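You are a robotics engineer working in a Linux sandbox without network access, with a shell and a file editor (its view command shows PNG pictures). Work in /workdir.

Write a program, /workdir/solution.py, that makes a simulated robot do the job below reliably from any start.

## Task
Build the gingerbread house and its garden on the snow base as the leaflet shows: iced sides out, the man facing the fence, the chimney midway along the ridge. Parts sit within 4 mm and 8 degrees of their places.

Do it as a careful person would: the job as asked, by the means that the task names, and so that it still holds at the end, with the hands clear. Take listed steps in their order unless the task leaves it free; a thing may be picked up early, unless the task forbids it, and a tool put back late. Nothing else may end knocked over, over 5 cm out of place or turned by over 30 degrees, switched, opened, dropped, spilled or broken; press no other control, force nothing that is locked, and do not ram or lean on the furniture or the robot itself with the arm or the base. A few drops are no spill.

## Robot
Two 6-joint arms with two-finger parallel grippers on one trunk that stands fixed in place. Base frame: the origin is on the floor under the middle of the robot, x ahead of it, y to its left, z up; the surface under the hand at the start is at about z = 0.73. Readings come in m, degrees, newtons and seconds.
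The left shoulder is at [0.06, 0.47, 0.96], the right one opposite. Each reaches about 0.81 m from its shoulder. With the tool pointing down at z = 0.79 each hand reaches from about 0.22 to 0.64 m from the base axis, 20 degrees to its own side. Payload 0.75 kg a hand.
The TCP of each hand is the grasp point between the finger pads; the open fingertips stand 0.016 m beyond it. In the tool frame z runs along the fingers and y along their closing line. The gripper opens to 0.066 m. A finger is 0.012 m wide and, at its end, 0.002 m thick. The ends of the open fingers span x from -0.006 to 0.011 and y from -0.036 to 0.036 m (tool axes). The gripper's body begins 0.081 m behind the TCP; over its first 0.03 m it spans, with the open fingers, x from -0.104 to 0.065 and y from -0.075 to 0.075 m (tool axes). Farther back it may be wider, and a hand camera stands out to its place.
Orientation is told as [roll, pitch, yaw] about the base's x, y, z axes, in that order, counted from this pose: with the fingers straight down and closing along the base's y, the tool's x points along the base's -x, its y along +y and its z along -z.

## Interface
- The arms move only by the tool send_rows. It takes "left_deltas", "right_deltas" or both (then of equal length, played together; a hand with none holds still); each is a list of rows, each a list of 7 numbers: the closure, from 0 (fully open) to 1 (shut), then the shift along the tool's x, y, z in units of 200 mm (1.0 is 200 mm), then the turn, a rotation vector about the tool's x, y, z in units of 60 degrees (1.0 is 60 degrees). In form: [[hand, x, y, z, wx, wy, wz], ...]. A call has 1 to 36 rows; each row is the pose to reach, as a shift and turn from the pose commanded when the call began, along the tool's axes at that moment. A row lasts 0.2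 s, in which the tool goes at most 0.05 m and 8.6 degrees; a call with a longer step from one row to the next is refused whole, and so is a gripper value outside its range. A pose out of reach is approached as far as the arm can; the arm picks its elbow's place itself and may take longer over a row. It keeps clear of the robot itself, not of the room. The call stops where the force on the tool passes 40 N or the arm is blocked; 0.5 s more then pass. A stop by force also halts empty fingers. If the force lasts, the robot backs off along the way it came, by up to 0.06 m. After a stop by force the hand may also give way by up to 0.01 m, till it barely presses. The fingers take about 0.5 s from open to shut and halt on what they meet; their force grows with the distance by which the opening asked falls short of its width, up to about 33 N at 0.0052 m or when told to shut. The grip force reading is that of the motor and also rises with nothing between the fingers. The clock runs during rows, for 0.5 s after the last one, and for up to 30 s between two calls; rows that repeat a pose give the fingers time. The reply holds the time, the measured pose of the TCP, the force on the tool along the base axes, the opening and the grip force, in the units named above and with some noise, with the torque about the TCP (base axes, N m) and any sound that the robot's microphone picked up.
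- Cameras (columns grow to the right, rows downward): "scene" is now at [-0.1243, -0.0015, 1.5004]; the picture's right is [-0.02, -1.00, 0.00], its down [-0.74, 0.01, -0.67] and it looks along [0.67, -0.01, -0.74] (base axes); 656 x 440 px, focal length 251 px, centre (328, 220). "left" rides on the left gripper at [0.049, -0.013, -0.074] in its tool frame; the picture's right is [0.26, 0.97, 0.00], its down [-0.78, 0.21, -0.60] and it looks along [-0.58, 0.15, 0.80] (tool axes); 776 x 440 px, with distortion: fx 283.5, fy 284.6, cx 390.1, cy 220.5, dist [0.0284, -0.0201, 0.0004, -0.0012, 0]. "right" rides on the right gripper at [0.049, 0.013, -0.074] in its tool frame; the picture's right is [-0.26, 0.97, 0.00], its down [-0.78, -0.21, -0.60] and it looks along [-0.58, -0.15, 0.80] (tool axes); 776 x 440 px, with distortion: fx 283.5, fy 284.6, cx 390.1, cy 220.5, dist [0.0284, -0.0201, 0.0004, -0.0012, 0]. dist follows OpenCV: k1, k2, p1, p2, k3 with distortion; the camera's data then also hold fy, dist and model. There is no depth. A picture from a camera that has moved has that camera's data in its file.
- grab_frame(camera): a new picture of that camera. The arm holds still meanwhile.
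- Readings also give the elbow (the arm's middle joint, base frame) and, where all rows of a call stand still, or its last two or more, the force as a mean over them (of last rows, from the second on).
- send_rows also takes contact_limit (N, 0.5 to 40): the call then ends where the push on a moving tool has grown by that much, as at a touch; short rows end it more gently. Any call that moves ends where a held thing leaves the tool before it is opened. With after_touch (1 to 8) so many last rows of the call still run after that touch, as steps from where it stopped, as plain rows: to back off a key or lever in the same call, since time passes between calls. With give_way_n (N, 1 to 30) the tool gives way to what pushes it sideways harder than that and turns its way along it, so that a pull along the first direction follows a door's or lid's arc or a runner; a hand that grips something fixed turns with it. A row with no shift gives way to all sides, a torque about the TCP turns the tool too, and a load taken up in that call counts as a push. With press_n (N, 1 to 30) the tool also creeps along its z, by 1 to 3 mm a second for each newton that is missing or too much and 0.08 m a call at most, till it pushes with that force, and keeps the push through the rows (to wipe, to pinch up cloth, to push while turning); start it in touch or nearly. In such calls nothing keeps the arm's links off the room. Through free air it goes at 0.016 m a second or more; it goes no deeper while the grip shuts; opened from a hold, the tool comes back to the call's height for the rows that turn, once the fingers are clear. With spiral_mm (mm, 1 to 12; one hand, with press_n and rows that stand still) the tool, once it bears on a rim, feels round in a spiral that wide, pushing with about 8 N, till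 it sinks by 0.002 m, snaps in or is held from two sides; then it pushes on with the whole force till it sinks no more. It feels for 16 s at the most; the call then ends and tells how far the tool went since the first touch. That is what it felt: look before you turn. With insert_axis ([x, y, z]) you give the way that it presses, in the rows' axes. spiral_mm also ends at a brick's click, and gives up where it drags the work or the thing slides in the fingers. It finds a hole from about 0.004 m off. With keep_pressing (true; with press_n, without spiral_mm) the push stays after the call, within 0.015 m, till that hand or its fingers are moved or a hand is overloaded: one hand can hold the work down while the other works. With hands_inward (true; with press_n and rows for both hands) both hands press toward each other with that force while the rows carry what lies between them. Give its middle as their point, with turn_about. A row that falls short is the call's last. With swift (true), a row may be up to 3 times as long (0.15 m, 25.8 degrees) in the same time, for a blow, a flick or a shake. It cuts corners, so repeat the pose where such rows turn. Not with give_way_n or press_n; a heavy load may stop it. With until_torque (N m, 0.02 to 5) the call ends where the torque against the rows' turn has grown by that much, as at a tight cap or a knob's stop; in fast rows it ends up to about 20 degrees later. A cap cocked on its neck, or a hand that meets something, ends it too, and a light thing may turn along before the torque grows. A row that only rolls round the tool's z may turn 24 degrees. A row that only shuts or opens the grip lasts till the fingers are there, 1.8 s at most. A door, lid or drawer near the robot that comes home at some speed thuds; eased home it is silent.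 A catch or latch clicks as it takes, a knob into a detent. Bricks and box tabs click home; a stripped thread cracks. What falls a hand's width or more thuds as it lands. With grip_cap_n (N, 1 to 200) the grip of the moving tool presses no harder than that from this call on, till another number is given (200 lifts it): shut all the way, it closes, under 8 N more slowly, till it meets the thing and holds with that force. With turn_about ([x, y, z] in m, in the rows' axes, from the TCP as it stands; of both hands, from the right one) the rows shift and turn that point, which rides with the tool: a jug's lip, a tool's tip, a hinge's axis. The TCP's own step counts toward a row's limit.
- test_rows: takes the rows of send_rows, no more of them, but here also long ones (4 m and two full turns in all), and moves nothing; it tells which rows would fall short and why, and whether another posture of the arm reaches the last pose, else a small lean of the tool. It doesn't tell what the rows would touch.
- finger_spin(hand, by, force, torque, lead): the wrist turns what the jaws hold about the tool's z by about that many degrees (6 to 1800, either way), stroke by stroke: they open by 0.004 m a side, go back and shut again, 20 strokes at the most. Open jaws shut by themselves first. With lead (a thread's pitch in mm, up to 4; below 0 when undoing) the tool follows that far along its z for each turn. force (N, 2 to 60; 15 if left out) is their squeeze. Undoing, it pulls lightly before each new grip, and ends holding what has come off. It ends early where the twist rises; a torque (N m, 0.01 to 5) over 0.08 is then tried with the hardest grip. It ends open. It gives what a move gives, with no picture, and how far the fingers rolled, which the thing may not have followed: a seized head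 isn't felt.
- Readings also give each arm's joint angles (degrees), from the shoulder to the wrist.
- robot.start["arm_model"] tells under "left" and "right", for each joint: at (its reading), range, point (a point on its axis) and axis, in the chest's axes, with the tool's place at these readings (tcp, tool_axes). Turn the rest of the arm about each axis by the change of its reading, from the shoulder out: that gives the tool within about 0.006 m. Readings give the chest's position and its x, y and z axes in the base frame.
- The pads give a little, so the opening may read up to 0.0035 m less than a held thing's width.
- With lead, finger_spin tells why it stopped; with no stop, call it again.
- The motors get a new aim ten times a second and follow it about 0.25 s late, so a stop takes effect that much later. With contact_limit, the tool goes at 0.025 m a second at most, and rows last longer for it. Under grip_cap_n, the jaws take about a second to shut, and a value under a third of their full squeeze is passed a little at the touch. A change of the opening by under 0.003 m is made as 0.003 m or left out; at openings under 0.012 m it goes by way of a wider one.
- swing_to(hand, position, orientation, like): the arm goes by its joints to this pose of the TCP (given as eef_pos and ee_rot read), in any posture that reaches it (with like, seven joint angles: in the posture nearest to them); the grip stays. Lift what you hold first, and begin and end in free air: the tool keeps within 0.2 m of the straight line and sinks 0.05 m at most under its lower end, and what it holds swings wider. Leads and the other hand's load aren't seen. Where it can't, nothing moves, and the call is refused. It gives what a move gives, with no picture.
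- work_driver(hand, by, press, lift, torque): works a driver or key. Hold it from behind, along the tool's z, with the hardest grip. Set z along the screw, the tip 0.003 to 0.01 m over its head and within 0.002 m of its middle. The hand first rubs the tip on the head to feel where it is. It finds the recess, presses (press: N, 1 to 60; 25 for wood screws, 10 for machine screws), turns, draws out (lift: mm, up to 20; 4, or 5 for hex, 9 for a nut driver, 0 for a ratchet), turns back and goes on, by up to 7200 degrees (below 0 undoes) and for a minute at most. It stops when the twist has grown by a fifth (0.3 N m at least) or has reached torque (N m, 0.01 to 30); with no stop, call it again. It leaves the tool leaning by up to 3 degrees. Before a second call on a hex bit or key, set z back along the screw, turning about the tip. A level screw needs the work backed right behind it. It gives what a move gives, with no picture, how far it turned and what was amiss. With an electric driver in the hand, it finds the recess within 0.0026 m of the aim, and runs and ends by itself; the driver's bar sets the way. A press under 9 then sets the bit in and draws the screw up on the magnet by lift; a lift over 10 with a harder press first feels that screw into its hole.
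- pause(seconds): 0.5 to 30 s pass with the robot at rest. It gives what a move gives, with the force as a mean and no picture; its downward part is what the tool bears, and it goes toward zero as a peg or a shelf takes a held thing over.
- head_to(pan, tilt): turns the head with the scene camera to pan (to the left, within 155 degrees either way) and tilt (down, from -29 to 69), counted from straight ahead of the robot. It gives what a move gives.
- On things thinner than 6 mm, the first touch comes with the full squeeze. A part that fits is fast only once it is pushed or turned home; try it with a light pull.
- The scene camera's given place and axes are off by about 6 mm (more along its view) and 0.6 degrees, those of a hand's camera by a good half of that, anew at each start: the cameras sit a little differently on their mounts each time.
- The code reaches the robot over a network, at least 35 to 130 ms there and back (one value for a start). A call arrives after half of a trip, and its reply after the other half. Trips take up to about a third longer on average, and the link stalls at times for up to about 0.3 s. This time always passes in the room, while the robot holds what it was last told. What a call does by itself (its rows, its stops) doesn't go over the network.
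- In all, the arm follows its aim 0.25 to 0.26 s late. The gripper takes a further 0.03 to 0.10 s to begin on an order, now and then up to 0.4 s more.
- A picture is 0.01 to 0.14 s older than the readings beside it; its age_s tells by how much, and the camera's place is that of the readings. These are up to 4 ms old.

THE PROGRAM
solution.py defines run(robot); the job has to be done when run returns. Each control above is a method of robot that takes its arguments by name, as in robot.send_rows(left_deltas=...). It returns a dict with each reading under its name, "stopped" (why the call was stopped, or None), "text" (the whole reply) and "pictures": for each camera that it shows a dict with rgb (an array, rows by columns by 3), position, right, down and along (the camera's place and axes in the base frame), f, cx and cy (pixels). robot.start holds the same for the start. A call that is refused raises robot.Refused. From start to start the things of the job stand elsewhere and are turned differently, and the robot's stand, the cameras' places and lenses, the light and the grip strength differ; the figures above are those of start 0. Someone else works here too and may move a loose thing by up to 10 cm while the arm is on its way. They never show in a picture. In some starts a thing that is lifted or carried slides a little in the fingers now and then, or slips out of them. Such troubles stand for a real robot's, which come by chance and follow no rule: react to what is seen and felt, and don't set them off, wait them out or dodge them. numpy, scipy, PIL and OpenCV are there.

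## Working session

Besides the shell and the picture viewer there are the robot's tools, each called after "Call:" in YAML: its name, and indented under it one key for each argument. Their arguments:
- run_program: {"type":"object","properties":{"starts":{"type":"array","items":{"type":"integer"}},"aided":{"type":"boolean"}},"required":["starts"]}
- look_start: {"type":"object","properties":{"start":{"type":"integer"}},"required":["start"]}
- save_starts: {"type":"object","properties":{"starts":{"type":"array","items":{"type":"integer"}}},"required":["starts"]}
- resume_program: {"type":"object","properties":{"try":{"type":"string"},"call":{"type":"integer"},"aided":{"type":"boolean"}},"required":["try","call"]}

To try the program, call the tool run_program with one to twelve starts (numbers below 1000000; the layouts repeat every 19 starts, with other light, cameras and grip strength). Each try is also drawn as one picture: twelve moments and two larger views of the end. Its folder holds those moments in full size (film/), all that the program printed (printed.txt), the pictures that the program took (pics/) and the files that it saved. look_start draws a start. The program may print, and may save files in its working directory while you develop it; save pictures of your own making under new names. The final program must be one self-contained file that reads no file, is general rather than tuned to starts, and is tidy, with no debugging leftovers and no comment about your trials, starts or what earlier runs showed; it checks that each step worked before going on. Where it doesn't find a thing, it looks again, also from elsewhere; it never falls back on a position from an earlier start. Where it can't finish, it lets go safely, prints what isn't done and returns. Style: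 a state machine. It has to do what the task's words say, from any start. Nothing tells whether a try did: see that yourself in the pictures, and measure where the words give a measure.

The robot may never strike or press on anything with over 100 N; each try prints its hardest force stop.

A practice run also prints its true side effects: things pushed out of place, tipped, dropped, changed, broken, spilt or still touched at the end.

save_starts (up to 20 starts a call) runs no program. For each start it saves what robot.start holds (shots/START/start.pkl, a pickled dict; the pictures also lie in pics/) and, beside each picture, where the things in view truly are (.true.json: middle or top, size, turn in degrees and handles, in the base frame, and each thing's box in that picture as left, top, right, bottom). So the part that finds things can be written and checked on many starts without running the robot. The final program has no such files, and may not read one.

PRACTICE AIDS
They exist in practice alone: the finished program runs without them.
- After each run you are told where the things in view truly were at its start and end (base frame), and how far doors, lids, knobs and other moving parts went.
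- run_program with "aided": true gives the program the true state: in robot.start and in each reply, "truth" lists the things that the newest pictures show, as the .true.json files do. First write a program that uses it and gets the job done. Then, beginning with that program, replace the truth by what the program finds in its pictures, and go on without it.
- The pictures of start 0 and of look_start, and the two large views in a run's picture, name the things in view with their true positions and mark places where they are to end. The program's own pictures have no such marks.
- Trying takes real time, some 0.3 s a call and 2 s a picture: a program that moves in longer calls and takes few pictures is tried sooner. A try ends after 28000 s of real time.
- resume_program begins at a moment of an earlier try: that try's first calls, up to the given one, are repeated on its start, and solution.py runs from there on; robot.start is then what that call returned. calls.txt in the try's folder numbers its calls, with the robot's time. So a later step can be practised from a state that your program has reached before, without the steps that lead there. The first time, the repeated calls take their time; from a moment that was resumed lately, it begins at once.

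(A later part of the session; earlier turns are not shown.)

```bash
cd /workdir && cat src/c_vision.py src/d_belief.py
```

```text
# ---------------------------------------------------------------- vision

LOG_OFFSET = 12.0
EDGE_NOISE, SHAPE_NOISE = 0.3, 0.2  # pixels and millimetres
TONE_MIX = np.array([[0.2, 0.3, 0.1], [1, -1, 0], [0, 0.7, -0.7]], np.float32)


def tone(rgb):
    """Brightness, redness and yellowness on a log scale: differences don't depend on the light."""
    return np.log(rgb + LOG_OFFSET) @ TONE_MIX.T


TONES = tone(PALETTE)


class View:
    """A picture with its lens."""

    def __init__(self, picture):
        self.rgb = np.asarray(picture["rgb"], np.float32)
        self.size = np.array(self.rgb.shape[1::-1])
        self.focal = np.array([picture["f"], picture.get("fy", picture["f"])])
        self.centre = np.array([picture["cx"], picture["cy"]])
        self.lens = np.array(picture.get("dist", np.zeros(5)), float)
        axes = np.array([picture["right"], picture["down"], picture["along"]]).T
        self.stated = pose(Rotation.from_matrix(axes).as_matrix(), np.array(picture["position"]) * 1000)
        self.tones, self.slopes = tone(self.rgb), {}

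    def pixels(self, points):
        x, y = np.moveaxis(points[..., :2] / np.maximum(points[..., 2:], 1e-3), -1, 0)
        k1, k2, p1, p2, k3 = self.lens
        r2 = np.minimum(x * x + y * y, 3.0)
        scale = 1 + r2 * (k1 + r2 * (k2 + r2 * k3))
        bent = (x * scale + 2 * p1 * x * y + p2 * (r2 + 2 * x * x),
                y * scale + 2 * p2 * x * y + p1 * (r2 + 2 * y * y))
        return np.stack(bent, -1) * self.focal + self.centre

    def rays(self, pixels):
        rays = lifted((pixels - self.centre) / self.focal, 1)
        for _ in range(4):
            rays[:, :2] += (pixels - self.pixels(rays)) / self.focal
        return rays

    def inside(self, pixels, margin=5):
        return ((pixels > margin) & (pixels < self.size - 1 - margin)).all(-1)

    def sample(self, pixels):
        pixels = pixels.astype(np.float32)
        return cv2.remap(self.rgb, pixels[..., 0], pixels[..., 1], cv2.INTER_CUBIC,
                         borderMode=cv2.BORDER_REPLICATE).clip(0, 255)

    def slope(self, blur):
        """Gradients of the tones, scaled so that a step reads as its height."""
        if blur not in self.slopes:
            soft = cv2.GaussianBlur(self.tones, (0, 0), blur) * np.float32(np.hypot(blur, 1) * 2.5 / 8)
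            both = np.dstack([cv2.Sobel(soft, cv2.CV_32F, *order) for order in ((1, 0), (0, 1))])
            both[[0, -1]] = both[:, [0, -1]] = 0
            self.slopes[blur] = both.reshape(-1, 6)
        return self.slopes[blur]


def cast(rays, solids):
    """Depth, colour and solid's index along each ray; solids are (pose in the camera, pieces)."""
    depth, colour, index = np.full(len(rays), np.inf), np.full(len(rays), WOOD), np.full(len(rays), -1)
    for k, (place, pieces) in enumerate(solids):
        eye, local = inverse(place)[:3, 3], rays @ place[:3, :3]
        for piece in pieces:
            reach, paint = piece.hit(eye, local)
            nearer = reach < depth
            depth[nearer], colour[nearer], index[nearer] = reach[nearer], paint[nearer], k
    return depth, colour, index


class Outline:
    """The edges of one thing that a view should show, with the colours on either side."""

    def __init__(self, view, place, pieces, others, limit=450):
        self.view = view
        found = [piece.edges(inverse(place)[:3, 3]) for piece in pieces]
        self.points, self.tangents = (np.vstack(column) for column in zip(*found))
        seen = carry(place, self.points)
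        pixels, _, length = self.project(place)
        self.keep((seen[:, 2] > 20) & (np.abs(seen[:, :2]).max(1) < 1.7 * seen[:, 2])
                  & view.inside(pixels) & (length > 0.15))
        stride = max(1, len(self.points) / limit / 2)
        self.keep(np.arange(0, len(self.points) - 0.5, stride).astype(int))
        pixels, normals, length = self.project(place)
        offsets = np.array([0, -0.9, 0.9, -2.6, 2.6])[:, None, None]
        rays = view.rays((pixels + offsets * normals).reshape(-1, 2))
        depth, colour, index = (a.reshape(5, -1) for a in cast(rays, [(place, pieces)] + others))
        contrast, own = TONES[colour[2]] - TONES[colour[1]], np.where(index[1] == 0, 0, 1)
        shown = (depth[0] > carry(place, self.points)[:, 2] - 1.0) & (index[1:3] == 0).any(0)
        shown &= (np.linalg.norm(contrast, axis=1) > 0.15) & ~((colour == BLACK) & (index > 0)).any(0)
        plain = (colour[1] == colour[3]) & (colour[2] == colour[4])
        self.keep(shown)
        self.contrast, self.side = contrast[shown], own[shown]
        self.colour = colour[1 + own, np.arange(len(own))][shown]
        self.weight = (np.minimum(length * stride / 10, 1) * np.where(plain, 1, 0.35))[shown]
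        self.noise = np.hypot(EDGE_NOISE, SHAPE_NOISE * view.focal[0] / carry(place, self.points)[:, 2])

    def keep(self, chosen):
        self.points, self.tangents = self.points[chosen], self.tangents[chosen]

    def project(self, place):
        pixels = self.view.pixels(carry(place, self.points))
        along = (self.view.pixels(carry(place, self.points + self.tangents * 0.01)) - pixels) * 100
        return pixels, unit(along) @ [[0, 1], [-1, 0]], np.linalg.norm(along, axis=1)

    def motion(self, place):
        """How each point's pixel moves with a twist of the thing."""
        steps = np.diag([0.01] * 3 + [1e-4] * 3)
        still = self.view.pixels(carry(place, self.points))
        return np.stack([(self.view.pixels(carry(place @ from_twist(step), self.points)) - still)
                         / step.sum() for step in steps], -1)

    def information(self, place):
        """What seeing all these edges would tell about the thing's twist."""
        slope = np.einsum("pi,pij->pj", self.project(place)[1], self.motion(place))
        return (slope.T * self.weight / self.noise ** 2) @ slope

    def search(self, place, prior, rng, effort=1.0):
        """The twist within the prior that best lays the edges on the picture's, and its score."""
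        few = np.linspace(0, len(self.points) - 1, min(len(self.points), 160)).astype(int)
        pixels, normals, _ = (a[few] for a in self.project(place))
        motion, contrast, weight = self.motion(place)[few], self.contrast[few], self.weight[few]
        wanted = contrast / np.maximum((contrast ** 2).sum(1, keepdims=True), 0.05)
        wanted = (normals[:, :, None] * wanted[:, None]).reshape(-1, 6).astype(np.float32)
        root, flat = np.linalg.cholesky(prior), motion.reshape(-1, 6)
        sway = np.linalg.svd(flat @ root, compute_uv=False) / np.sqrt(len(few))
        if sway[0] < 0.8:
            return np.zeros(6), 0.0
        extent = np.linalg.norm(pixels.std(0))
        blurs = [b for b in (5, 3, 1.8) if b < min(sway[0] / 2.5, extent / 7)] + [1, 1]
        count = int(np.clip(60 * np.prod(np.maximum(sway / blurs[0], 1)), 400, 12000) * effort)
        guesses = np.r_[np.zeros((1, 6)), rng.normal(size=(count, 6)) * 1.2]
        stiffness = (flat @ root).T @ (flat @ root) / len(few)
        for k, blur in enumerate(blurs + [0.6]):
            if k:
                jitter = np.linalg.cholesky(np.linalg.inv(2 * np.eye(6) + stiffness * 2.5 / blur ** 2))
                guesses = np.r_[guesses, np.repeat(guesses, 20, 0)
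                                + rng.normal(size=(20 * len(guesses), 6)) @ jitter.T]
            moved = (guesses @ (flat @ root).T).reshape(len(guesses), -1, 2) + pixels
            cells = np.clip(np.rint(moved), 0, self.view.size - 1).astype(np.int32)
            slopes = self.view.slope(max(blur, 1))[cells[..., 1] * self.view.size[0] + cells[..., 0]]
            score = np.einsum("gpc,pc->gp", slopes, wanted).clip(-0.3, 0.8) @ weight / weight.sum()
            score -= 0.004 * (guesses ** 2).sum(1)
            best = np.argsort(-score)[:max(8, int(48 * effort) >> k // 2)]
            guesses = guesses[best]
        return root @ guesses[0], score[best[0]]

    def measure(self, place, span):
        """How far along its normal each edge is seen, and whether it looks as it should."""
        pixels, normals, _ = self.project(place)
        steps = np.arange(-span - 2, span + 2.01, 0.5)
        profile = self.view.sample(pixels[:, None] + steps[:, None] * normals[:, None])
        direction = unit(self.contrast)
        mix = direction @ TONE_MIX / (profile.mean(1) + LOG_OFFSET)
        level = np.einsum("psc,pc->ps", profile, mix)
        rise = (level[:, 4:] + level[:, 3:-1] - level[:, 1:-3] - level[:, :-4])[:, 1:-1]
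        peaks = (rise[:, 1:-1] >= rise[:, :-2]) & (rise[:, 1:-1] > rise[:, 2:])
        favour = np.exp(-0.7 * (steps[4:-4] / span) ** 2)
        at, rows = (np.where(peaks, rise[:, 1:-1], 0) * favour).argmax(1), np.arange(len(pixels))
        before, top, after = (rise[rows, at + k] for k in range(3))
        offset = steps[at + 4] + 0.25 * (before - after) / np.minimum(before - 2 * top + after, -1e-6)
        sides = tone(np.stack([profile[rows, at + 1], profile[rows, at + 7]]))
        step = ((sides[1] - sides[0]) * direction).sum(1)
        tint = np.abs(sides[self.side, rows, 1] - TONES[self.colour, 1])
        good = (peaks[rows, at] & (step > np.clip(0.25 * np.linalg.norm(self.contrast, axis=1), 0.05, 0.2))
                & (tint < 0.3 + 0.5 * np.abs(TONES[self.colour, 1])) & self.view.inside(pixels, 2))
        return offset, normals, good


class Match:
    """The pose of a thing in a camera's frame, fitted to the picture's edges."""

    def __init__(self, view, expected, prior, pieces, others, rng, effort=1.0):
        self.place, self.prior, self.covariance = expected, prior, prior
        self.quality = self.support = self.merit = self.surprise = 0.0
        self.outline = Outline(view, expected, pieces, others)
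        self.expected_support = self.outline.weight.sum()
        if len(self.outline.points) < 8:
            return
        self.place = expected @ from_twist(self.outline.search(expected, prior, rng, effort)[0])
        stiffness = np.linalg.inv(prior)
        for spans in ((3.5, 2.5), (2, 1.5)):
            outline = self.outline = Outline(view, self.place, pieces, others)
            if len(outline.points) < 8:
                return
            for span in spans:
                offset, normals, good = outline.measure(self.place, span)
                slope = np.einsum("pi,pij->pj", normals, outline.motion(self.place))
                away, step = to_twist(inverse(expected) @ self.place), np.zeros(6)
                for scale in np.array([1, 0.6, 0.4, 0.3, 0.3]) * span:
                    miss = offset - slope @ step
                    trust = 1 / (1 + miss ** 2 / (scale ** 2 + outline.noise ** 2)) ** 2
                    weight = outline.weight * good * trust / outline.noise ** 2
                    information = (slope.T * weight) @ slope + stiffness
                    step = np.linalg.solve(information, (slope.T * weight) @ offset - stiffness @ away)
                self.place = self.place @ from_twist(step)
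        self.fitting = good & (np.abs(offset - slope @ step) < 0.5 + 1.2 * outline.noise)
        self.covariance, self.support = np.linalg.inv(information), outline.weight @ self.fitting
        self.quality = self.support / outline.weight.sum()
        self.merit = self.quality * np.sqrt(self.support)
        self.surprise = np.sqrt((away + step) @ stiffness @ (away + step))


# ---------------------------------------------------------------- what is believed to be where

class Belief:
    """One Kalman filter over the errors of the arms, the cameras and all things' places."""

    def __init__(self):
        self.frames, self.covariance = [], np.zeros((0, 0))

    def enrol(self, frame):
        self.frames.append(frame)
        self.covariance = np.pad(self.covariance, (0, 6))
        return slice(len(self.covariance) - 6, len(self.covariance))

    def loosen(self, frame, noise, memory=1.0):
        self.covariance[frame.rows] *= memory
        self.covariance[:, frame.rows] *= memory
        self.covariance[frame.rows, frame.rows] += noise

    def link(self, observer, frame):
        """How all errors twist a frame, in its own axes, as the observer sees it."""
        return adjoint(inverse(frame.world())) @ (frame.influence() - observer.influence())

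    def doubt(self, observer, frame):
        link = self.link(observer, frame)
        return link @ self.covariance @ link.T + spread(0.1, 0.04)

    def absorb(self, observer, frame, place, prior, posterior):
        """Takes in that the frame's place was refined from the prior to the posterior."""
        gain = self.covariance @ self.link(observer, frame).T @ np.linalg.inv(prior)
        for _ in range(3):
            errors = gain @ to_twist(inverse(inverse(observer.world()) @ frame.world()) @ place)
            for other in self.frames:
                other.correct(errors[other.rows])
        self.covariance -= gain @ (prior - posterior) @ gain.T
        self.covariance = (self.covariance + self.covariance.T) / 2


class Frame:
    """A pose that rides on a parent frame (or on the room) and is known within some spread."""

    def __init__(self, belief, parent, local, doubt):
        self.belief, self.rows = belief, belief.enrol(self)
        self.settle(parent, local, doubt)

    def settle(self, parent, local, doubt, pivot=np.eye(4)):
        self.parent, self.local = parent, local
        self.belief.loosen(self, about(pivot, doubt), memory=0.0)

    def world(self):
        return self.local if self.parent is None else self.parent.world() @ self.local

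    def twists(self):
        return adjoint(self.world())

    def influence(self):
        out = np.zeros((6, len(self.belief.covariance))) if self.parent is None else self.parent.influence()
        out[:, self.rows] = self.twists()
        return out

    def correct(self, error):
        self.local = self.local @ from_twist(error)


class Joints(Frame):
    """An arm's end, by its joint readings and their unknown offsets."""

    def __init__(self, belief, hand):
        super().__init__(belief, None, np.eye(4), np.diag(np.radians([1.2, 2, 2.2, 2, 2.2, 2]) ** 2))
        self.hand, self.read, self.offset = hand, np.zeros(6), np.zeros(6)

    def world(self):
        return forward(self.hand, self.read + self.offset)

    def twists(self):
        return joint_twists(self.hand, self.read + self.offset)

    def correct(self, error):
        self.offset = self.offset + error


class Thing(Frame):
    def __init__(self, belief, name, pieces, parent, local, doubt):
        super().__init__(belief, parent, local, doubt)
        self.name, self.pieces, self.located = name, pieces, True
        self.hull = Hull(np.vstack([piece.cloud(5.0) for piece in pieces]))
        self.middle = (self.hull.skin.min(0) + self.hull.skin.max(0)) / 2

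    def centre(self):
        return carry(self.world(), self.middle)
```

```bash
cd /workdir && cat src/e_world.py src/f_motion.py
```

```text
# ---------------------------------------------------------------- the kit and its leaflet

def standing(x, y, z, yaw):
    """A plate on edge; at a yaw of 0 its iced face looks along -y."""
    return shift(x, y, z) @ turn(Z, yaw) @ turn(X, 90)


def on_slope(side):
    return standing(0, 35, 118, 90 * side) @ turn(X, -45) @ shift(0, -92, 3)


SHAPES = {"wall": wall_shape(), "front gable": gable_shape(True), "back gable": gable_shape(False),
          "roof": roof_shape(), "chimney": chimney_shape(), "forked tree": tree_shape(True),
          "pointed tree": tree_shape(False), "lollipop": lollipop_shape(), "man": man_shape(),
          "fence": fence_shape()}

# The racks stand on the mat, and the parts are packed into them like this.
RACKS = {
    "plate rack": (shift(5, 300, 14), rack_shape(300, 150, [rectangle(x, 0, 8, 128) for x in range(-130, 131, 52)])),
    "garden rack": (shift(-11, -313, 14), rack_shape(250, 200, [rectangle(x, 0, 8, 180) for x in (-105, -40, 25)]
                                                  + [rectangle(90, 57, 8, 66)])),
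    "block": (shift(145, -315.5, 30), [Slab(rectangle(0, 0, 24, 105), -30, 0, WHITE, flank=SHADE,
                                            holes=[disc(0, y, 2.7, 8) for y in (-32.5, 32.5)])])}
PACKING = [("wall", "plate rack", standing(-130, 0, -3, -90)), ("wall", "plate rack", standing(-78, 0, -3, -90)),
           ("roof", "plate rack", standing(-26, 0, -14, -90)), ("roof", "plate rack", standing(26, 0, -14, -90)),
           ("back gable", "plate rack", standing(78, 0, -14, -90)),
           ("front gable", "plate rack", standing(130, 0, -14, -90)),
           ("chimney", "garden rack", standing(95, -45, 0, -90)), ("man", "garden rack", standing(90, 57, -3, -90))]
for side in (-1, 1):
    PACKING += [("fence", "garden rack", standing(-105, 49 * side, -3, -90)),
                ("forked tree", "garden rack", standing(-40, 45 * side, -3, -90)),
                ("pointed tree", "garden rack", standing(25, 45 * side, -14, -90)),
                ("lollipop", "block", shift(0, 32.5 * side, 28))]

TABLE_HEIGHT, MAT_SIZE, MAT_THICKNESS, BASE_THICKNESS = 730.0, (314, 842), 8.0, 16.0


FLEX = spread(1.0, 0.35)
TIP = np.array([3.7, 0, 16])


def lying(shifts, turns):
    """The spread of a thing that rests flat on a level top."""
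    return spread((shifts, shifts, 0.2), (0.08, 0.08, turns))


def gripper(tool, opening):
    return [(tool, PALM)] + [(tool @ shift(y=side * opening / 2), FINGERS[side]) for side in (-1, 1)]


class Hand:
    """The frames of one hand, from its joints to its camera."""

    def __init__(self, belief, name):
        self.name, self.opening, self.held = name, FULL_OPENING, None
        self.view, self.calibrations = None, 0
        self.joints = Joints(belief, name)
        self.tool = Frame(belief, self.joints, np.eye(4), FLEX)
        self.camera = Frame(belief, self.tool, camera_mount(name), spread((2, 2, 4.5), 0.25))

    def place_at(self, read):
        """Takes new joint readings; what was known of the arm's flex fades as it moves."""
        memory = np.exp(-np.linalg.norm(read - self.joints.read) / 1.5)
        self.joints.read = read
        self.tool.local = from_twist(to_twist(self.tool.local) * memory)
        self.joints.belief.loosen(self.tool, FLEX * (1 - memory ** 2), memory)

    def solve(self, tool):
        """The joint readings at which the tool truly has this pose, or None."""
        q = backward(self.name, tool @ inverse(self.tool.local))
        return None if q is None else q - self.joints.offset

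    def tool_at(self, read):
        return forward(self.name, read + self.joints.offset) @ self.tool.local


class World:
    """Everything on the table, and the looking that keeps its places up to date."""

    def __init__(self):
        self.belief, self.rng = Belief(), np.random.default_rng(0)
        self.hands = {name: Hand(self.belief, name) for name in HANDS}
        self.scene = Frame(self.belief, None, np.eye(4), spread(6, 0.6))
        top = TABLE_HEIGHT + MAT_THICKNESS
        mat = [Slab(rectangle(0, 0, *MAT_SIZE), -MAT_THICKNESS, 0, MAT, step=8)]
        self.mat = Thing(self.belief, "mat", mat, None, shift(470, 30, top), spread((70, 30, 3), (0.1, 0.1, 3)))
        self.base = Thing(self.belief, "base", base_shape(), self.mat, shift(z=BASE_THICKNESS), lying(80, 30))
        self.racks = {name: Thing(self.belief, name, pieces, self.mat, local, lying(3, 1))
                      for name, (local, pieces) in RACKS.items()}
        self.parts = [Thing(self.belief, kind, SHAPES[kind], self.racks[rack], local, spread(0.8, 1.2))
                      for kind, rack, local in PACKING]
        self.things = [self.mat, self.base, *self.racks.values(), *self.parts]
        self.table, self.backdrop = (
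            Thing(self.belief, name, [Slab(outline, -30, high, WOOD, step=80)], self.mat, np.eye(4), spread(0, 0))
            for name, outline, high in (("table", rectangle(0, 0, 900, 1500), -MAT_THICKNESS),
                                        ("backdrop", rectangle(MAT_SIZE[0] / 2 + 200, 0, 160, 1500), 260)))

    def other(self, hand):
        return next(other for other in self.hands.values() if other is not hand)

    def solids(self, but=None):
        solids = [(thing.world(), thing.pieces) for thing in self.things if thing is not but and thing.located]
        return solids + [solid for hand in self.hands.values() for solid in gripper(hand.tool.world(), hand.opening)]

    def surroundings(self, camera, but=None):
        into = inverse(camera.world())
        return [(into @ place, pieces) for place, pieces in self.solids(but)]

    def match(self, view, camera, thing, slack=0.0):
        expected = inverse(camera.world()) @ thing.world()
        prior = self.belief.doubt(camera, thing) + slack
        return Match(view, expected, prior, thing.pieces, self.surroundings(camera, thing), self.rng)

    def observe(self, view, camera, thing, slacks=(0.0,), quality=0.5, support=8.0):
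        """Refines a thing's place, and all that hangs on it, if the picture shows it.

        The slacks are ever wider allowances for its having moved since it was last seen.
        """
        best = None
        for slack in slacks:
            match = self.match(view, camera, thing, slack)
            match.accepted = match.quality >= quality and match.support >= support and match.surprise < 6
            if best is not None:
                match.accepted &= match.quality >= 0.55 and match.merit > 1.15 * best.merit * best.accepted + 0.3
                match.accepted &= match.support >= 1.5 * support
            if best is None or match.accepted:
                best, taken = match, slack
            if best.accepted and best.quality > 0.7 and best.surprise < 4 or best.expected_support < support:
                break
        if best.accepted:
            self.belief.loosen(thing, taken)
            self.belief.absorb(camera, thing, best.place, best.prior, best.covariance)
        return best

    def hunt(self, view, camera, thing, guesses, doubt, **demands):
        """Tries guesses of a thing's place in the room, and observes it at the best of them."""
        matches = []
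        for guess in guesses:
            thing.settle(self.mat, inverse(self.mat.world()) @ guess, doubt)
            matches.append((self.match(view, camera, thing), thing.local))
        best, guess = max(matches, key=lambda entry: entry[0].merit)
        found = to_twist(inverse(self.mat.world() @ guess) @ camera.world() @ best.place)
        thing.settle(self.mat, guess @ from_twist(doubt @ np.linalg.solve(best.prior, found)), doubt)
        thing.located = self.observe(view, camera, thing, **demands).accepted
        return thing.located

    def calibrate(self, view, hand):
        """Finds how the camera sits on the hand from the finger tips in its picture."""
        prior = self.belief.doubt(hand.camera, hand.tool)
        tips = [FingerTip(side, hand.opening) for side in (-1, 1)]
        match = Match(view, inverse(hand.camera.local), prior, tips, [], self.rng)
        if match.quality >= 0.6:
            self.belief.absorb(hand.camera, hand.tool, match.place, prior, match.covariance)
        return match.quality >= 0.6


# ---------------------------------------------------------------- driving the arms

class Dropped(Exception):
    """What a hand held has left it."""


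class Blocked(Exception):
    """A move was stopped, or no clear way was found for it."""


def read_joints(reply, hand):
    """Joint angles, sharpened by the finer reading of the tool's pose."""
    q = np.radians(np.delete(reply[hand + "_joint angles"], 2)) * JOINT_SIGNS[hand]
    turned = Rotation.from_euler("xyz", reply[hand + "_ee_rot"], degrees=True).as_matrix()
    tool, model = pose(turned @ FINGERS_DOWN, np.array(reply[hand + "_eef_pos"]) * 1000), forward(hand, q)
    weights = np.repeat([1 / 0.1, 1 / np.radians(0.05)], 3)
    slopes = adjoint(inverse(model)) @ joint_twists(hand, q) * weights[:, None]
    system = np.r_[slopes, np.eye(6) / np.radians(0.04)]
    return q + np.linalg.lstsq(system, np.r_[to_twist(inverse(model) @ tool) * weights, np.zeros(6)])[0]


def lag(hand, q, way):
    """How far each joint's aim must lie from where it is to stop, given its way (-1, 0 or 1)."""
    tool, points, _ = chain(hand, q)
    levers = np.diff([points[1], points[2], points[3], tool[:3, 3]], axis=0) @ spin(Z * q[0])[:, 0]
    load = levers @ (1, 0.7, 0.15) / 1000
    ahead = np.array([0.12, 0.15 - 1.2 * load, -0.15, 0.15, 0.12, 0.1])
    back = np.array([-0.12, -0.35 - 4.0 * load, -0.75, -0.15, -0.24, -0.1])
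    return np.radians((ahead + back) / 2 + way * (ahead - back) / 2)


def rows_between(hand, a, b, pace):
    """How many rows (a fraction) the way between two joint poses takes at a pace in mm a row."""
    distance, angle = gap(forward(hand, a), forward(hand, b))
    return max(distance / pace, angle / 7.0, np.degrees(np.abs(b - a).max()) / 9.0)


def paced(hand, path, pace):
    """Resamples a path of joint poses into rows that start and end gently."""
    marks = np.cumsum([0] + [rows_between(hand, a, b, pace) + 1e-9 for a, b in zip(path, path[1:])])
    ramp = [0.35, 0.7] if marks[-1] > 2.5 else []
    steps = np.array(ramp + [1] * max(1, int(np.ceil(marks[-1] - 2 * sum(ramp)))) + ramp[::-1])
    at = np.cumsum(steps) / steps.sum() * marks[-1]
    return list(np.array([np.interp(at, marks, column) for column in np.array(path).T]).T)


class Rig:
    """Plays joint paths on the robot, making up for the joints' sag and friction."""

    def __init__(self, robot, world):
        self.robot, self.world = robot, world
        self.closure = dict.fromkeys(HANDS, 0.0)
        self.way = {name: np.zeros(6) for name in HANDS}
        self.note(robot.start)
        self.aim = {name: self.resting_aim(hand) for name, hand in world.hands.items()}
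        for name, hand in world.hands.items():
            hand.view = View(robot.start["pictures"][name])

    def note(self, reply):
        for name, hand in self.world.hands.items():
            hand.place_at(read_joints(reply, name))
            hand.opening = reply[name + "_opening"] * 1000

    def resting_aim(self, hand):
        return hand.joints.read + lag(hand.name, hand.joints.read, self.way[hand.name])

    def aims_for(self, hand, path):
        aims, last, way = [], hand.joints.read.copy(), self.way[hand.name]
        for q in path:
            changed = ((q - last) * way > 0) | (np.abs(q - last) > np.radians(0.12))
            way[changed], last[changed] = np.sign(q - last)[changed], q[changed]
            aims.append(q + lag(hand.name, q, way))
        return aims

    def play(self, paths, free=True, shakes=None):
        """Moves hands through rows of joint poses; in free air it learns from where they stop."""
        count = max(len(path) for path in paths.values())
        before = {hand: hand.joints.read for hand in paths}
        aims = {hand: np.array(self.aims_for(hand, path + path[-1:] * (count - len(path))))
                + (0 if shakes is None else shakes) for hand, path in paths.items()}
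        self.send(aims)
        for hand in paths:
            moved = np.abs(hand.joints.read - before[hand]) > np.radians(0.15)
            error = self.resting_aim(hand) - self.aim[hand.name]
            slack = np.abs(lag(hand.name, hand.joints.read, 1) - lag(hand.name, hand.joints.read, -1))
            stuck = np.where(error * self.way[hand.name] < 0, error, error - error.clip(-slack, slack))
            self.aim[hand.name] = self.aim[hand.name] + free * 0.7 * np.where(moved, error, stuck)

    def send(self, aims):
        rows, last = {hand: [] for hand in aims}, {hand: self.aim[hand.name] for hand in aims}
        for step in zip(*aims.values()):
            sizes = [gap(forward(hand.name, last[hand]), forward(hand.name, q)) for hand, q in zip(aims, step)]
            parts = int((np.array(sizes) / (48, 8.2)).max()) + 1
            for hand, q in zip(aims, step):
                rows[hand] += list(np.linspace(last[hand], q, parts + 1)[1:])
                last[hand] = q
        for first in range(0, len(rows[hand]), 36):
            self.call({hand: some[first:first + 36] for hand, some in rows.items()})

    def call(self, aims, **options):
        deltas = {}
        for hand, some in aims.items():
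            origin = inverse(forward(hand.name, self.aim[hand.name]))
            units = np.repeat([200, np.radians(60)], 3)
            deltas[hand.name + "_deltas"] = [
                [self.closure[hand.name], *(to_twist(origin @ forward(hand.name, q)) / units).tolist()] for q in some]
            self.aim[hand.name] = some[-1]
        reply = self.robot.send_rows(**deltas, **options)
        self.note(reply)
        if reply["stopped"]:
            for hand in aims:
                self.way[hand.name][:] = 0
                self.aim[hand.name] = self.resting_aim(hand)
        for hand in self.world.hands.values():
            if hand.held and hand.opening < 1.5:
                raise Dropped(hand)
        if reply["stopped"]:
            raise Blocked(reply["stopped"])

    def set_opening(self, hand, opening):
        """The fingers go to this opening during the hand's next move."""
        self.closure[hand.name] = float(np.clip(1 - opening / FULL_OPENING, 0, 1))

    def grip(self, hand, opening, **options):
        self.set_opening(hand, opening)
        self.call({hand: [self.aim[hand.name]]}, **options)

    def line(self, hand, *stops, start=None):
        """Joint poses along straight lines of the tool through some stops."""
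        path = [hand.joints.read if start is None else start]
        for stop in stops:
            origin = hand.tool_at(path[-1])
            count = int(max(np.array(gap(origin, stop)) / (10, 4))) + 1
            path += [hand.solve(blend(origin, stop, (k + 1) / count)) for k in range(count)]
            if any(q is None for q in path):
                raise Blocked("out of reach")
        return path

    def glide(self, hand, *stops, pace=12.0, free=True):
        self.play({hand: paced(hand.name, self.line(hand, *stops), pace)}, free)

    def settle(self, hand, tool, point, tolerance, tries=3):
        """Corrects the tool's pose until a point on it is within a tolerance along its axes."""
        for _ in range(tries):
            miss = carry(inverse(tool) @ hand.tool.world(), point) - point
            if (np.abs(miss) < tolerance).all():
                break
            self.glide(hand, tool, pace=4.0)

    def look(self, hand):
        view = hand.view = View(self.robot.grab_frame(camera=hand.name)["pictures"][hand.name])
        read = backward(hand.name, view.stated @ inverse(camera_mount(hand.name)))
        if read is not None and np.abs(read - hand.joints.read).max() < np.radians(2):
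            hand.place_at(read)
        return view

    def look_around(self, pan=0.0, tilt=47.0):
        self.note(self.robot.head_to(pan=pan, tilt=tilt))
        view = View(self.robot.grab_frame(camera="scene")["pictures"]["scene"])
        self.world.scene.settle(None, view.stated, spread((6, 6, 10), 0.6))
        return view
```

```bash
cd /workdir && cat src/g_planning.py
```

```text
# ---------------------------------------------------------------- planning

def leaned(hand, tool, pivot, most=50.0, elbow=34.0, hinge=None):
    """The pose, leaning toward the shoulder about a point as little as reach asks, and that lean."""
    axis = unit(np.cross(pivot - SHOULDER[hand.name], Z))
    axis = axis if hinge is None else hinge * np.sign(hinge @ axis)

    def reaches(angle):
        q = backward(hand.name, turn_about(pivot, axis, angle) @ tool)
        return q is not None and np.degrees(q[2]) >= elbow

    low, high = 0.0, 0.0 if reaches(0) else most
    while high - low > 0.2:
        middle = (low + high) / 2
        low, high = (low, middle) if reaches(middle) else (middle, high)
    return turn_about(pivot, axis, high) @ tool, high


def above(hand, point, height, swivel=0.0):
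    """A pose that looks down on a point, with the camera on the shoulder's side or swivelled."""
    outward = np.degrees(np.arctan2(*(point - SHOULDER[hand.name])[1::-1]))
    tool = shift(*point + Z * height) @ turn(Z, outward + swivel) @ pose(FINGERS_DOWN)
    return leaned(hand, tool, np.array(point, float), elbow=45.0)[0]


def gazing(hand, point, azimuth, elevation, distance, overhand=False):
    """A pose whose camera sees a point past the finger tips, from under the hand or over it."""
    eye = camera_mount(hand.name)[:3, 3]
    sight = unit(TIP - eye)
    slant = np.degrees(np.arctan2(-sight[0], sight[2])) * (1 if overhand else -1)
    tool = turn(Z, azimuth) @ turn(Y, elevation - 90 - slant) @ turn(Z, 180 * overhand) @ pose(FINGERS_DOWN)
    return shift(*point) @ tool @ shift(*-eye - distance * sight)


def strain(q):
    """A cost for a posture near the ends of the joints' ranges."""
    if joint_margin(q) < 0:
        return np.inf
    degrees = np.degrees(q)
    return (max(0, 50 - degrees[2]) / 14) ** 2 + (max(0, 35 - degrees[4]) / 10) ** 2 \
        + (max(0, 12 - joint_margin(q)) / 6) ** 2 + (degrees[5] / 250) ** 2


class Obstacles:
    """Convex solids to keep clear of, each given as (pose, hulls)."""

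    def __init__(self, solids):
        self.solids = [(inverse(place), hull, carry(place, hull.skin)) for place, hulls in solids for hull in hulls]
        self.bounds = np.array([(skin.min(0), skin.max(0)) for _, _, skin in self.solids])

    def clearance(self, solids, enough=20.0):
        """The least distance from other convex solids, up to enough."""
        least = enough
        for place, hulls in solids:
            into = inverse(place)
            for hull in hulls:
                corners = carry(place, hull.corners)
                apart = np.maximum(self.bounds[:, 0] - corners.max(0), corners.min(0) - self.bounds[:, 1])
                for k in np.flatnonzero(apart.max(1) < least):
                    frame, other, skin = self.solids[k]
                    least = min(least, hull.distance(carry(into, skin)).min(),
                                other.distance(carry(frame, corners)).min())
        return least


def scenery(world, but=()):
    """All that stands on the table now."""
    return [(thing.world(), [thing.hull]) for thing in world.things + [world.backdrop, world.table]
            if thing.located and thing not in but]


def route(rig, hand, goal, opening=None):
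    """A joint path to a pose that keeps the hand and its load clear, no higher than need be."""
    start, other = hand.tool.world(), rig.world.other(hand)
    obstacles = Obstacles(scenery(rig.world, [hand.held]) + gripper(other.tool.world(), other.opening))
    opening = hand.opening if opening is None else opening

    def room(tool):
        load = [(tool @ hand.held.local, [hand.held.hull])] if hand.held else []
        return obstacles.clearance(gripper(tool, opening) + load)

    def lacking(path):
        tools = [hand.tool_at(q) for q in paced(hand.name, path, 14.0)]
        return max(min([14.0] + [free - 1.5 + 0.08 * gap(end, tool)[0] for end, free in ends]) - room(tool)
                   for tool in tools)

    def raised(tool, height):
        tool = shift(z=max(0, height - tool[2, 3])) @ tool
        return leaned(hand, tool, tool[:3, 3], elbow=26.0)[0]

    ends, options = [(start, room(start)), (goal, room(goal))], []
    for height in [0] + list(min(start[2, 3], goal[2, 3]) + np.arange(30, 270, 30)):
        up, over = raised(start, height) if height else start, raised(goal, height) if height else goal
        if joint_margin(hand.solve(over)) < -3 or joint_margin(hand.solve(goal)) < -3:
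            continue
        try:
            path, last = rig.line(hand, up), rig.line(hand, goal, start=hand.solve(over))
        except Blocked:
            continue
        path += list(np.linspace(path[-1], last[0], 12)[1:-1]) + last
        options.append((lacking(path), len(options), path))
        if options[-1][0] <= 0:
            break
    if not options or min(options)[0] > 9:
        raise Blocked("no clear way")
    return min(options)[2]


class Spot:
    """Where a part goes and how it is held on its way there.

    It comes in along its own `way` from `hover` mm off, and its point `lead` engages over the last
    `depth` mm. The finger tips hold it `grip` mm above its foot.
    """

    def __init__(self, name, kind, local, hand, grip, depth=11.0, hover=28.0, way=-Y, lead=(0, -11, 0), mates=(),
                 spins=(0,)):
        self.name, self.kind, self.local, self.hand, self.grip = name, kind, local, hand, grip
        self.depth, self.hover, self.way, self.lead = depth, hover, way, np.array(lead, float)
        self.mates, self.spins, self.let_go = mates, spins, np.eye(4)
        self.part, self.done, self.tries = None, False, 0

    def variants(self):
        """The poses that look alike."""
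        return [self.local @ turn(self.way, angle) for angle in self.spins]

    def nearest(self, local):
        return min(self.variants(), key=lambda variant: gap(variant, local)[1])

    def drift(self):
        """How far the parts that it fits onto stand beside their places, where it meets them."""
        point = carry(self.local, self.lead)
        drifts = [carry(mate.part.local @ inverse(mate.nearest(mate.part.local)), point) - point
                  for mate in self.mates]
        return np.mean(drifts or [np.zeros(3)], axis=0) * (1, 1, 0)

    def error(self, local):
        """The distance and angle by which a part at this pose on the base is out of place."""
        twist = to_twist(inverse(self.nearest(local) @ shift(*self.part.middle)) @ local @ shift(*self.part.middle))
        if self.kind == "lollipop":
            twist[5] = 0
        return np.linalg.norm(twist[:3]), np.degrees(np.linalg.norm(twist[3:]))


def leaflet():
    """The places on the base, in the order of the leaflet's steps."""
    sides, both_ways = {-1: "left", 1: "right"}, (0, 180)
    walls = [Spot(f"{sides[s]} wall", "wall", standing(45 * s, 35, 0, 90 * s), "left", 44) for s in sides]
    gables = [Spot(kind, kind, standing(0, y, 0, yaw), "left", 92, 33.0, 76.0, lead=(0, 16, 0), mates=walls, spins=spins)
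              for kind, y, yaw, spins in (("back gable", 75, 180, (0,)), ("front gable", -5, 0, (0,)))]
    roofs = [Spot(f"{sides[s]} roof panel", "roof", on_slope(s), "left", grip, 10.0, way=-Z, lead=(0, 45, -3), mates=gables)
             for s, grip in zip(sides, (74, 80))]
    roofs[1].let_go = turn_about((0, 10, -3), X, 6.5)
    chimney = Spot("chimney", "chimney", standing(0, 35, 113.5, 0), "right", 23, 9.0, lead=(0, 5, 0), mates=roofs,
                   spins=both_ways)
    forks = [Spot(f"{sides[s]} forked tree half", "forked tree", standing(102 * s, -40, 0, 0), "right", 16, spins=both_ways)
             for s in sides]
    points = [Spot(f"{sides[s]} pointed tree half", "pointed tree", standing(102 * s, -40, 0, 90), "right", 51, 28.0, 64.0,
                   lead=(0, 14, 0), mates=[fork], spins=both_ways) for s, fork in zip(sides, forks)]
    for spot in points:
        spot.let_go = shift(y=8)
    sweets = [Spot(f"{sides[s]} lollipop", "lollipop", shift(108 * s, 70, 46), "right", 0, 12.0, way=-Z, lead=(0, 0, -58),
                   spins=range(0, 360, 15)) for s in sides]
    man = Spot("man", "man", standing(-36, -52, 0, 0), "right", 33)
    man.let_go = turn_about((0, -5, 0), X, 5)
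    fences = [Spot(f"{sides[s]} fence", "fence", standing(56 * s, -95, 0, 0), "right", 13) for s in sides]
    return walls + gables + roofs + [chimney] + forks + points + sweets + [man] + fences


class Grasp:
    """The tool's pose in a part's frame, and the part's width between the fingers."""

    def __init__(self, tool, width, cost):
        self.tool, self.width, self.cost = tool, width, cost


def grasps(spot):
    """The ways to hold a part so that it can be put in this place."""
    if spot.kind == "lollipop":
        return [Grasp(turn(Z, twirl) @ turn(X, 180) @ turn(Y, -tilt) @ shift(-TIP[0], 0, -10), 22.0, (tilt / 45) ** 2)
                for twirl in range(0, 360, 15) for tilt in range(0, 81, 10)]
    found = []
    for facing in (0, 90, 180, 270) if spot.kind == "chimney" else (0, 180):
        width = (32.0 if facing % 180 else 24.0) if spot.kind == "chimney" else 6.0
        for tilt, higher in product(range(-40, 41, 5), (0, 5, 10) if spot.kind == "man" else (0,)):
            tool = shift(y=spot.grip + higher) @ turn(X, 90) @ turn(Z, facing) @ turn(Y, -tilt) @ shift(*-TIP)
            found.append(Grasp(tool, width, (tilt / (32 if tilt > 0 else 20)) ** 2 + (higher / 8) ** 2))
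    return found


def crowding(room):
    return np.inf if room < -1 else (max(0, 9 - room) / 4) ** 2 + 4 * max(0, 1.5 - room)


def taking(hand, part, grasp):
    """The tool's pose for taking a part, and its lean: a plate in a slot follows a little of that."""
    tool = part.world() @ grasp.tool
    return leaned(hand, tool, carry(tool, TIP), 10.0, 38.0, part.world()[:3, 0])


def picking(hand, part, grasp, obstacles):
    """The cost of taking a part by a grasp."""
    tool, lean = taking(hand, part, grasp)
    cost = strain(hand.solve(tool)) + strain(hand.solve(shift(z=22) @ tool)) / 2 + (lean / 3) ** 2
    if cost < np.inf:
        cost += crowding(min(obstacles.clearance(gripper(tool @ shift(z=-back), grasp.width + 16), 9)
                             for back in (0, 20)))
    return cost


def placing(hand, base, spot, grasp, obstacles, bound=np.inf, only=None):
    """The cost of putting a part in its place by a grasp, and the best of the place's variants."""
    options = []
    for local in spot.variants() if only is None else [only]:
        seat = base @ local @ spot.let_go
        tools = [seat @ shift(*-spot.way * back) @ grasp.tool for back in (2, spot.depth + 18)]
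        options.append((sum(strain(hand.solve(tool)) for tool in tools) * 0.75, len(options), local, tools[0]))
    best = (bound, None)
    for cost, _, local, tool in sorted(options):
        if cost < best[0]:
            cost += crowding(obstacles.clearance(gripper(tool, grasp.width + 8), 9))
            best = (cost, local) if cost < best[0] else best
    return best if best[1] is not None else (np.inf, None)


def partners(spot, spots):
    """The placed parts that the fingers come close to by design."""
    kind = {"roof": "roof", "pointed tree": "forked tree"}.get(spot.kind)
    return [other.part for other in spots if other.done and other.kind == kind]


def plan_transfer(world, part, spot, spots):
    """The cheapest grasp that both takes a part from where it is and puts it in its place."""
    hand, around_part = world.hands[spot.hand], Obstacles(scenery(world, [part] + partners(spot, spots)))
    best = (np.inf, None, None)
    for grasp in sorted(grasps(spot), key=lambda grasp: grasp.cost):
        cost = grasp.cost + (picking(hand, part, grasp, around_part) if grasp.cost < best[0] else np.inf)
        if cost < best[0]:
            more, variant = placing(hand, world.base.world(), spot, grasp, around_part, best[0] - cost)
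            best = (cost + more, grasp, variant) if cost + more < best[0] else best
    return best


def plan_watch(world, worker, part, place, tools):
    """Where the idle hand's camera best adds to what the worker's tells of a part at a place.

    The worker takes these tool poses, and holds the part at that place in the first of them.
    """
    watcher = world.other(worker)
    working = [solid for tool in tools for solid in gripper(tool, 20.0)]
    near_worker, near_things = Obstacles(working), Obstacles(scenery(world))
    fixed = [(thing.world(), thing.pieces) for thing in world.things if thing.located and thing is not part]
    fixed += gripper(tools[0], 6.0)

    def information(hand, tool, more=()):
        into = inverse(tool @ hand.camera.local)
        others = [(into @ where, pieces) for where, pieces in [*fixed, *more]]
        return Outline(hand.view, into @ place, part.pieces, others, limit=80).information(into @ place)

    known = information(worker, tools[0]) / 4 + np.linalg.inv(about(part.middle, spread(3, 5)))
    levers = np.array([adjoint(shift(*-corner))[:3] for corner in part.hull.corners])
    point, options = carry(place, part.middle) - 12 * Z, []
    views = product(range(0, 360, 20), (22, 32, 42), (200, 245, 290), (False, True))
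    for tool in [watcher.tool.world()] + [gazing(watcher, point, *view) for view in views]:
        cost = strain(watcher.solve(tool)) / 2 + 0.7 * bool(options)
        if cost < np.inf:
            hulls = gripper(tool, FULL_OPENING)
            cost += crowding((near_worker.clearance(hulls, 45) - 18) / 3)
            cost += crowding(near_things.clearance(hulls, 30) - 18)
        if cost < 6:
            doubt = np.linalg.inv(known + information(watcher, tool, hulls))
            cost += 2 * np.log(np.einsum("pij,jk,pik->p", levers, doubt, levers).mean())
        else:
            cost += 20
        options.append((cost, len(options), tool))
    return min(options)[2]


# The base is slid into each arm's reach by shut finger tips that sit in two of its free slots.

PINS = {side: [np.array([side * 106, -40, -6.0]), np.array([side * 68, -95, -6.0])] for side in (-1, 1)}
STAGES = {"left": (112.0, -90.0), "right": (0.0, -38.0)}


def stage(world, name):
    """Where the base has to be for one hand to build on it."""
    mat, (y, yaw) = world.mat.world(), STAGES[name]
    x = max(425.0, mat[0, 3] - MAT_SIZE[0] / 2 + 68)
    return shift(x, y, mat[2, 3] + BASE_THICKNESS) @ turn(Z, yaw)


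def slide_path(world, start, goal, share):
    """Poses of the base on a share of its way to a goal, keeping between the racks."""
    swing = wrap(heading(goal) - heading(start)) * share
    low, high = (pick(carry(world.racks[name].world(), world.racks[name].hull.corners)[:, 1])
                 for pick, name in ((max, "garden rack"), (min, "plate rack")))
    count, path = int(max(abs(swing) / 4, gap(start, goal)[0] / 9)) + 2, []
    for k in np.linspace(0, 1, count):
        turned = turn(Z, swing * k) @ pose(start[:3, :3])
        half = carry(turned, world.base.hull.corners)[:, 1].max() + 8
        x, y, z = start[:3, 3] + (goal[:3, 3] - start[:3, 3]) * (k, k, 0)
        path.append(shift(x, y + (np.clip(y, low + half, high - half) - y) * min(1, 6 * k), z) @ turned)
    return path


class Pin:
    """How one hand's shut fingers stand in a slot of the base."""

    def __init__(self, hand, point, flip, tilt, sway):
        self.hand, self.point = hand, point
        self.cost = (tilt / 25) ** 2 + (sway / 10) ** 2
        self.local = (shift(*point) @ turn(X, sway) @ turn(Y, tilt * np.sign(point[0])) @ turn(Z, flip)
                      @ pose(FINGERS_DOWN) @ shift(*-TIP))

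    def tool(self, base):
        return leaned(self.hand, base @ self.local, carry(base, self.point), 40.0, 42.0)[0]

    def rate(self, path, built):
        """Adds the cost of following the base, on which the built parts stand."""
        self.tools = [self.tool(base) for base in path]
        joints = [self.hand.solve(tool) for tool in self.tools]
        self.cost += max(strain(q) for q in joints)
        if self.cost < np.inf:
            in_base = [inverse(base) @ tool for base, tool in zip(path, self.tools)]
            self.cost += max((tool[1, 2] / 0.25) ** 2 + (tool[0, 2] / 0.5) ** 2 for tool in in_base)
            self.cost += crowding(min(built.clearance(gripper(tool, 0.0), 14) for tool in in_base) - 5)
            self.cost += np.inf if np.abs(np.diff(joints, axis=0)).max() > 2 else 0
        return self


def plan_slide(world, goal, spots):
    """A path of the base toward a goal, as far as two pins can take it, and those pins."""
    start, options = world.base.world(), []
    placed = [(spot.part.local, [spot.part.hull]) for spot in spots if spot.done]
    built = Obstacles(placed + [(shift(z=-100), [world.base.hull])])
    free = {side: [point for point in points if built.clearance([(shift(*point), FINGERS[1][:1])]) > 0]
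            for side, points in PINS.items()}
    swing = abs(wrap(heading(goal) - heading(start)))
    for share in (1, 0.75, 0.5, 0.33):
        if swing * share > 115:
            continue
        path = slide_path(world, start, goal, share)
        few = [path[k] for k in np.linspace(0, len(path) - 1, 4).astype(int)]
        for side in (-1, 1):
            left, right = (sorted((Pin(hand, point, flip, tilt, sway).rate(few, built) for point in free[s]
                                   for flip in (0, 180) for tilt in (0, 15, 30) for sway in (0, 12)),
                                  key=lambda pin: pin.cost)[:8]
                           for hand, s in zip(world.hands.values(), (side, -side)))
            for a, b in ((a, b) for a in left for b in right if a.cost + b.cost < np.inf):
                room = min(Obstacles(gripper(one, 0.0)).clearance(gripper(two, 0.0), 50)
                           for one, two in zip(a.tools, b.tools))
                cost = a.cost + b.cost + crowding((room - 20) / 3) + 12 * (1 - share)
                options.append((cost + 300 / np.linalg.norm(a.point - b.point), len(options), path, (a, b)))
    if not options or min(options)[0] == np.inf:
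        raise Blocked("the base is out of reach")
    return min(options)[2:]
```

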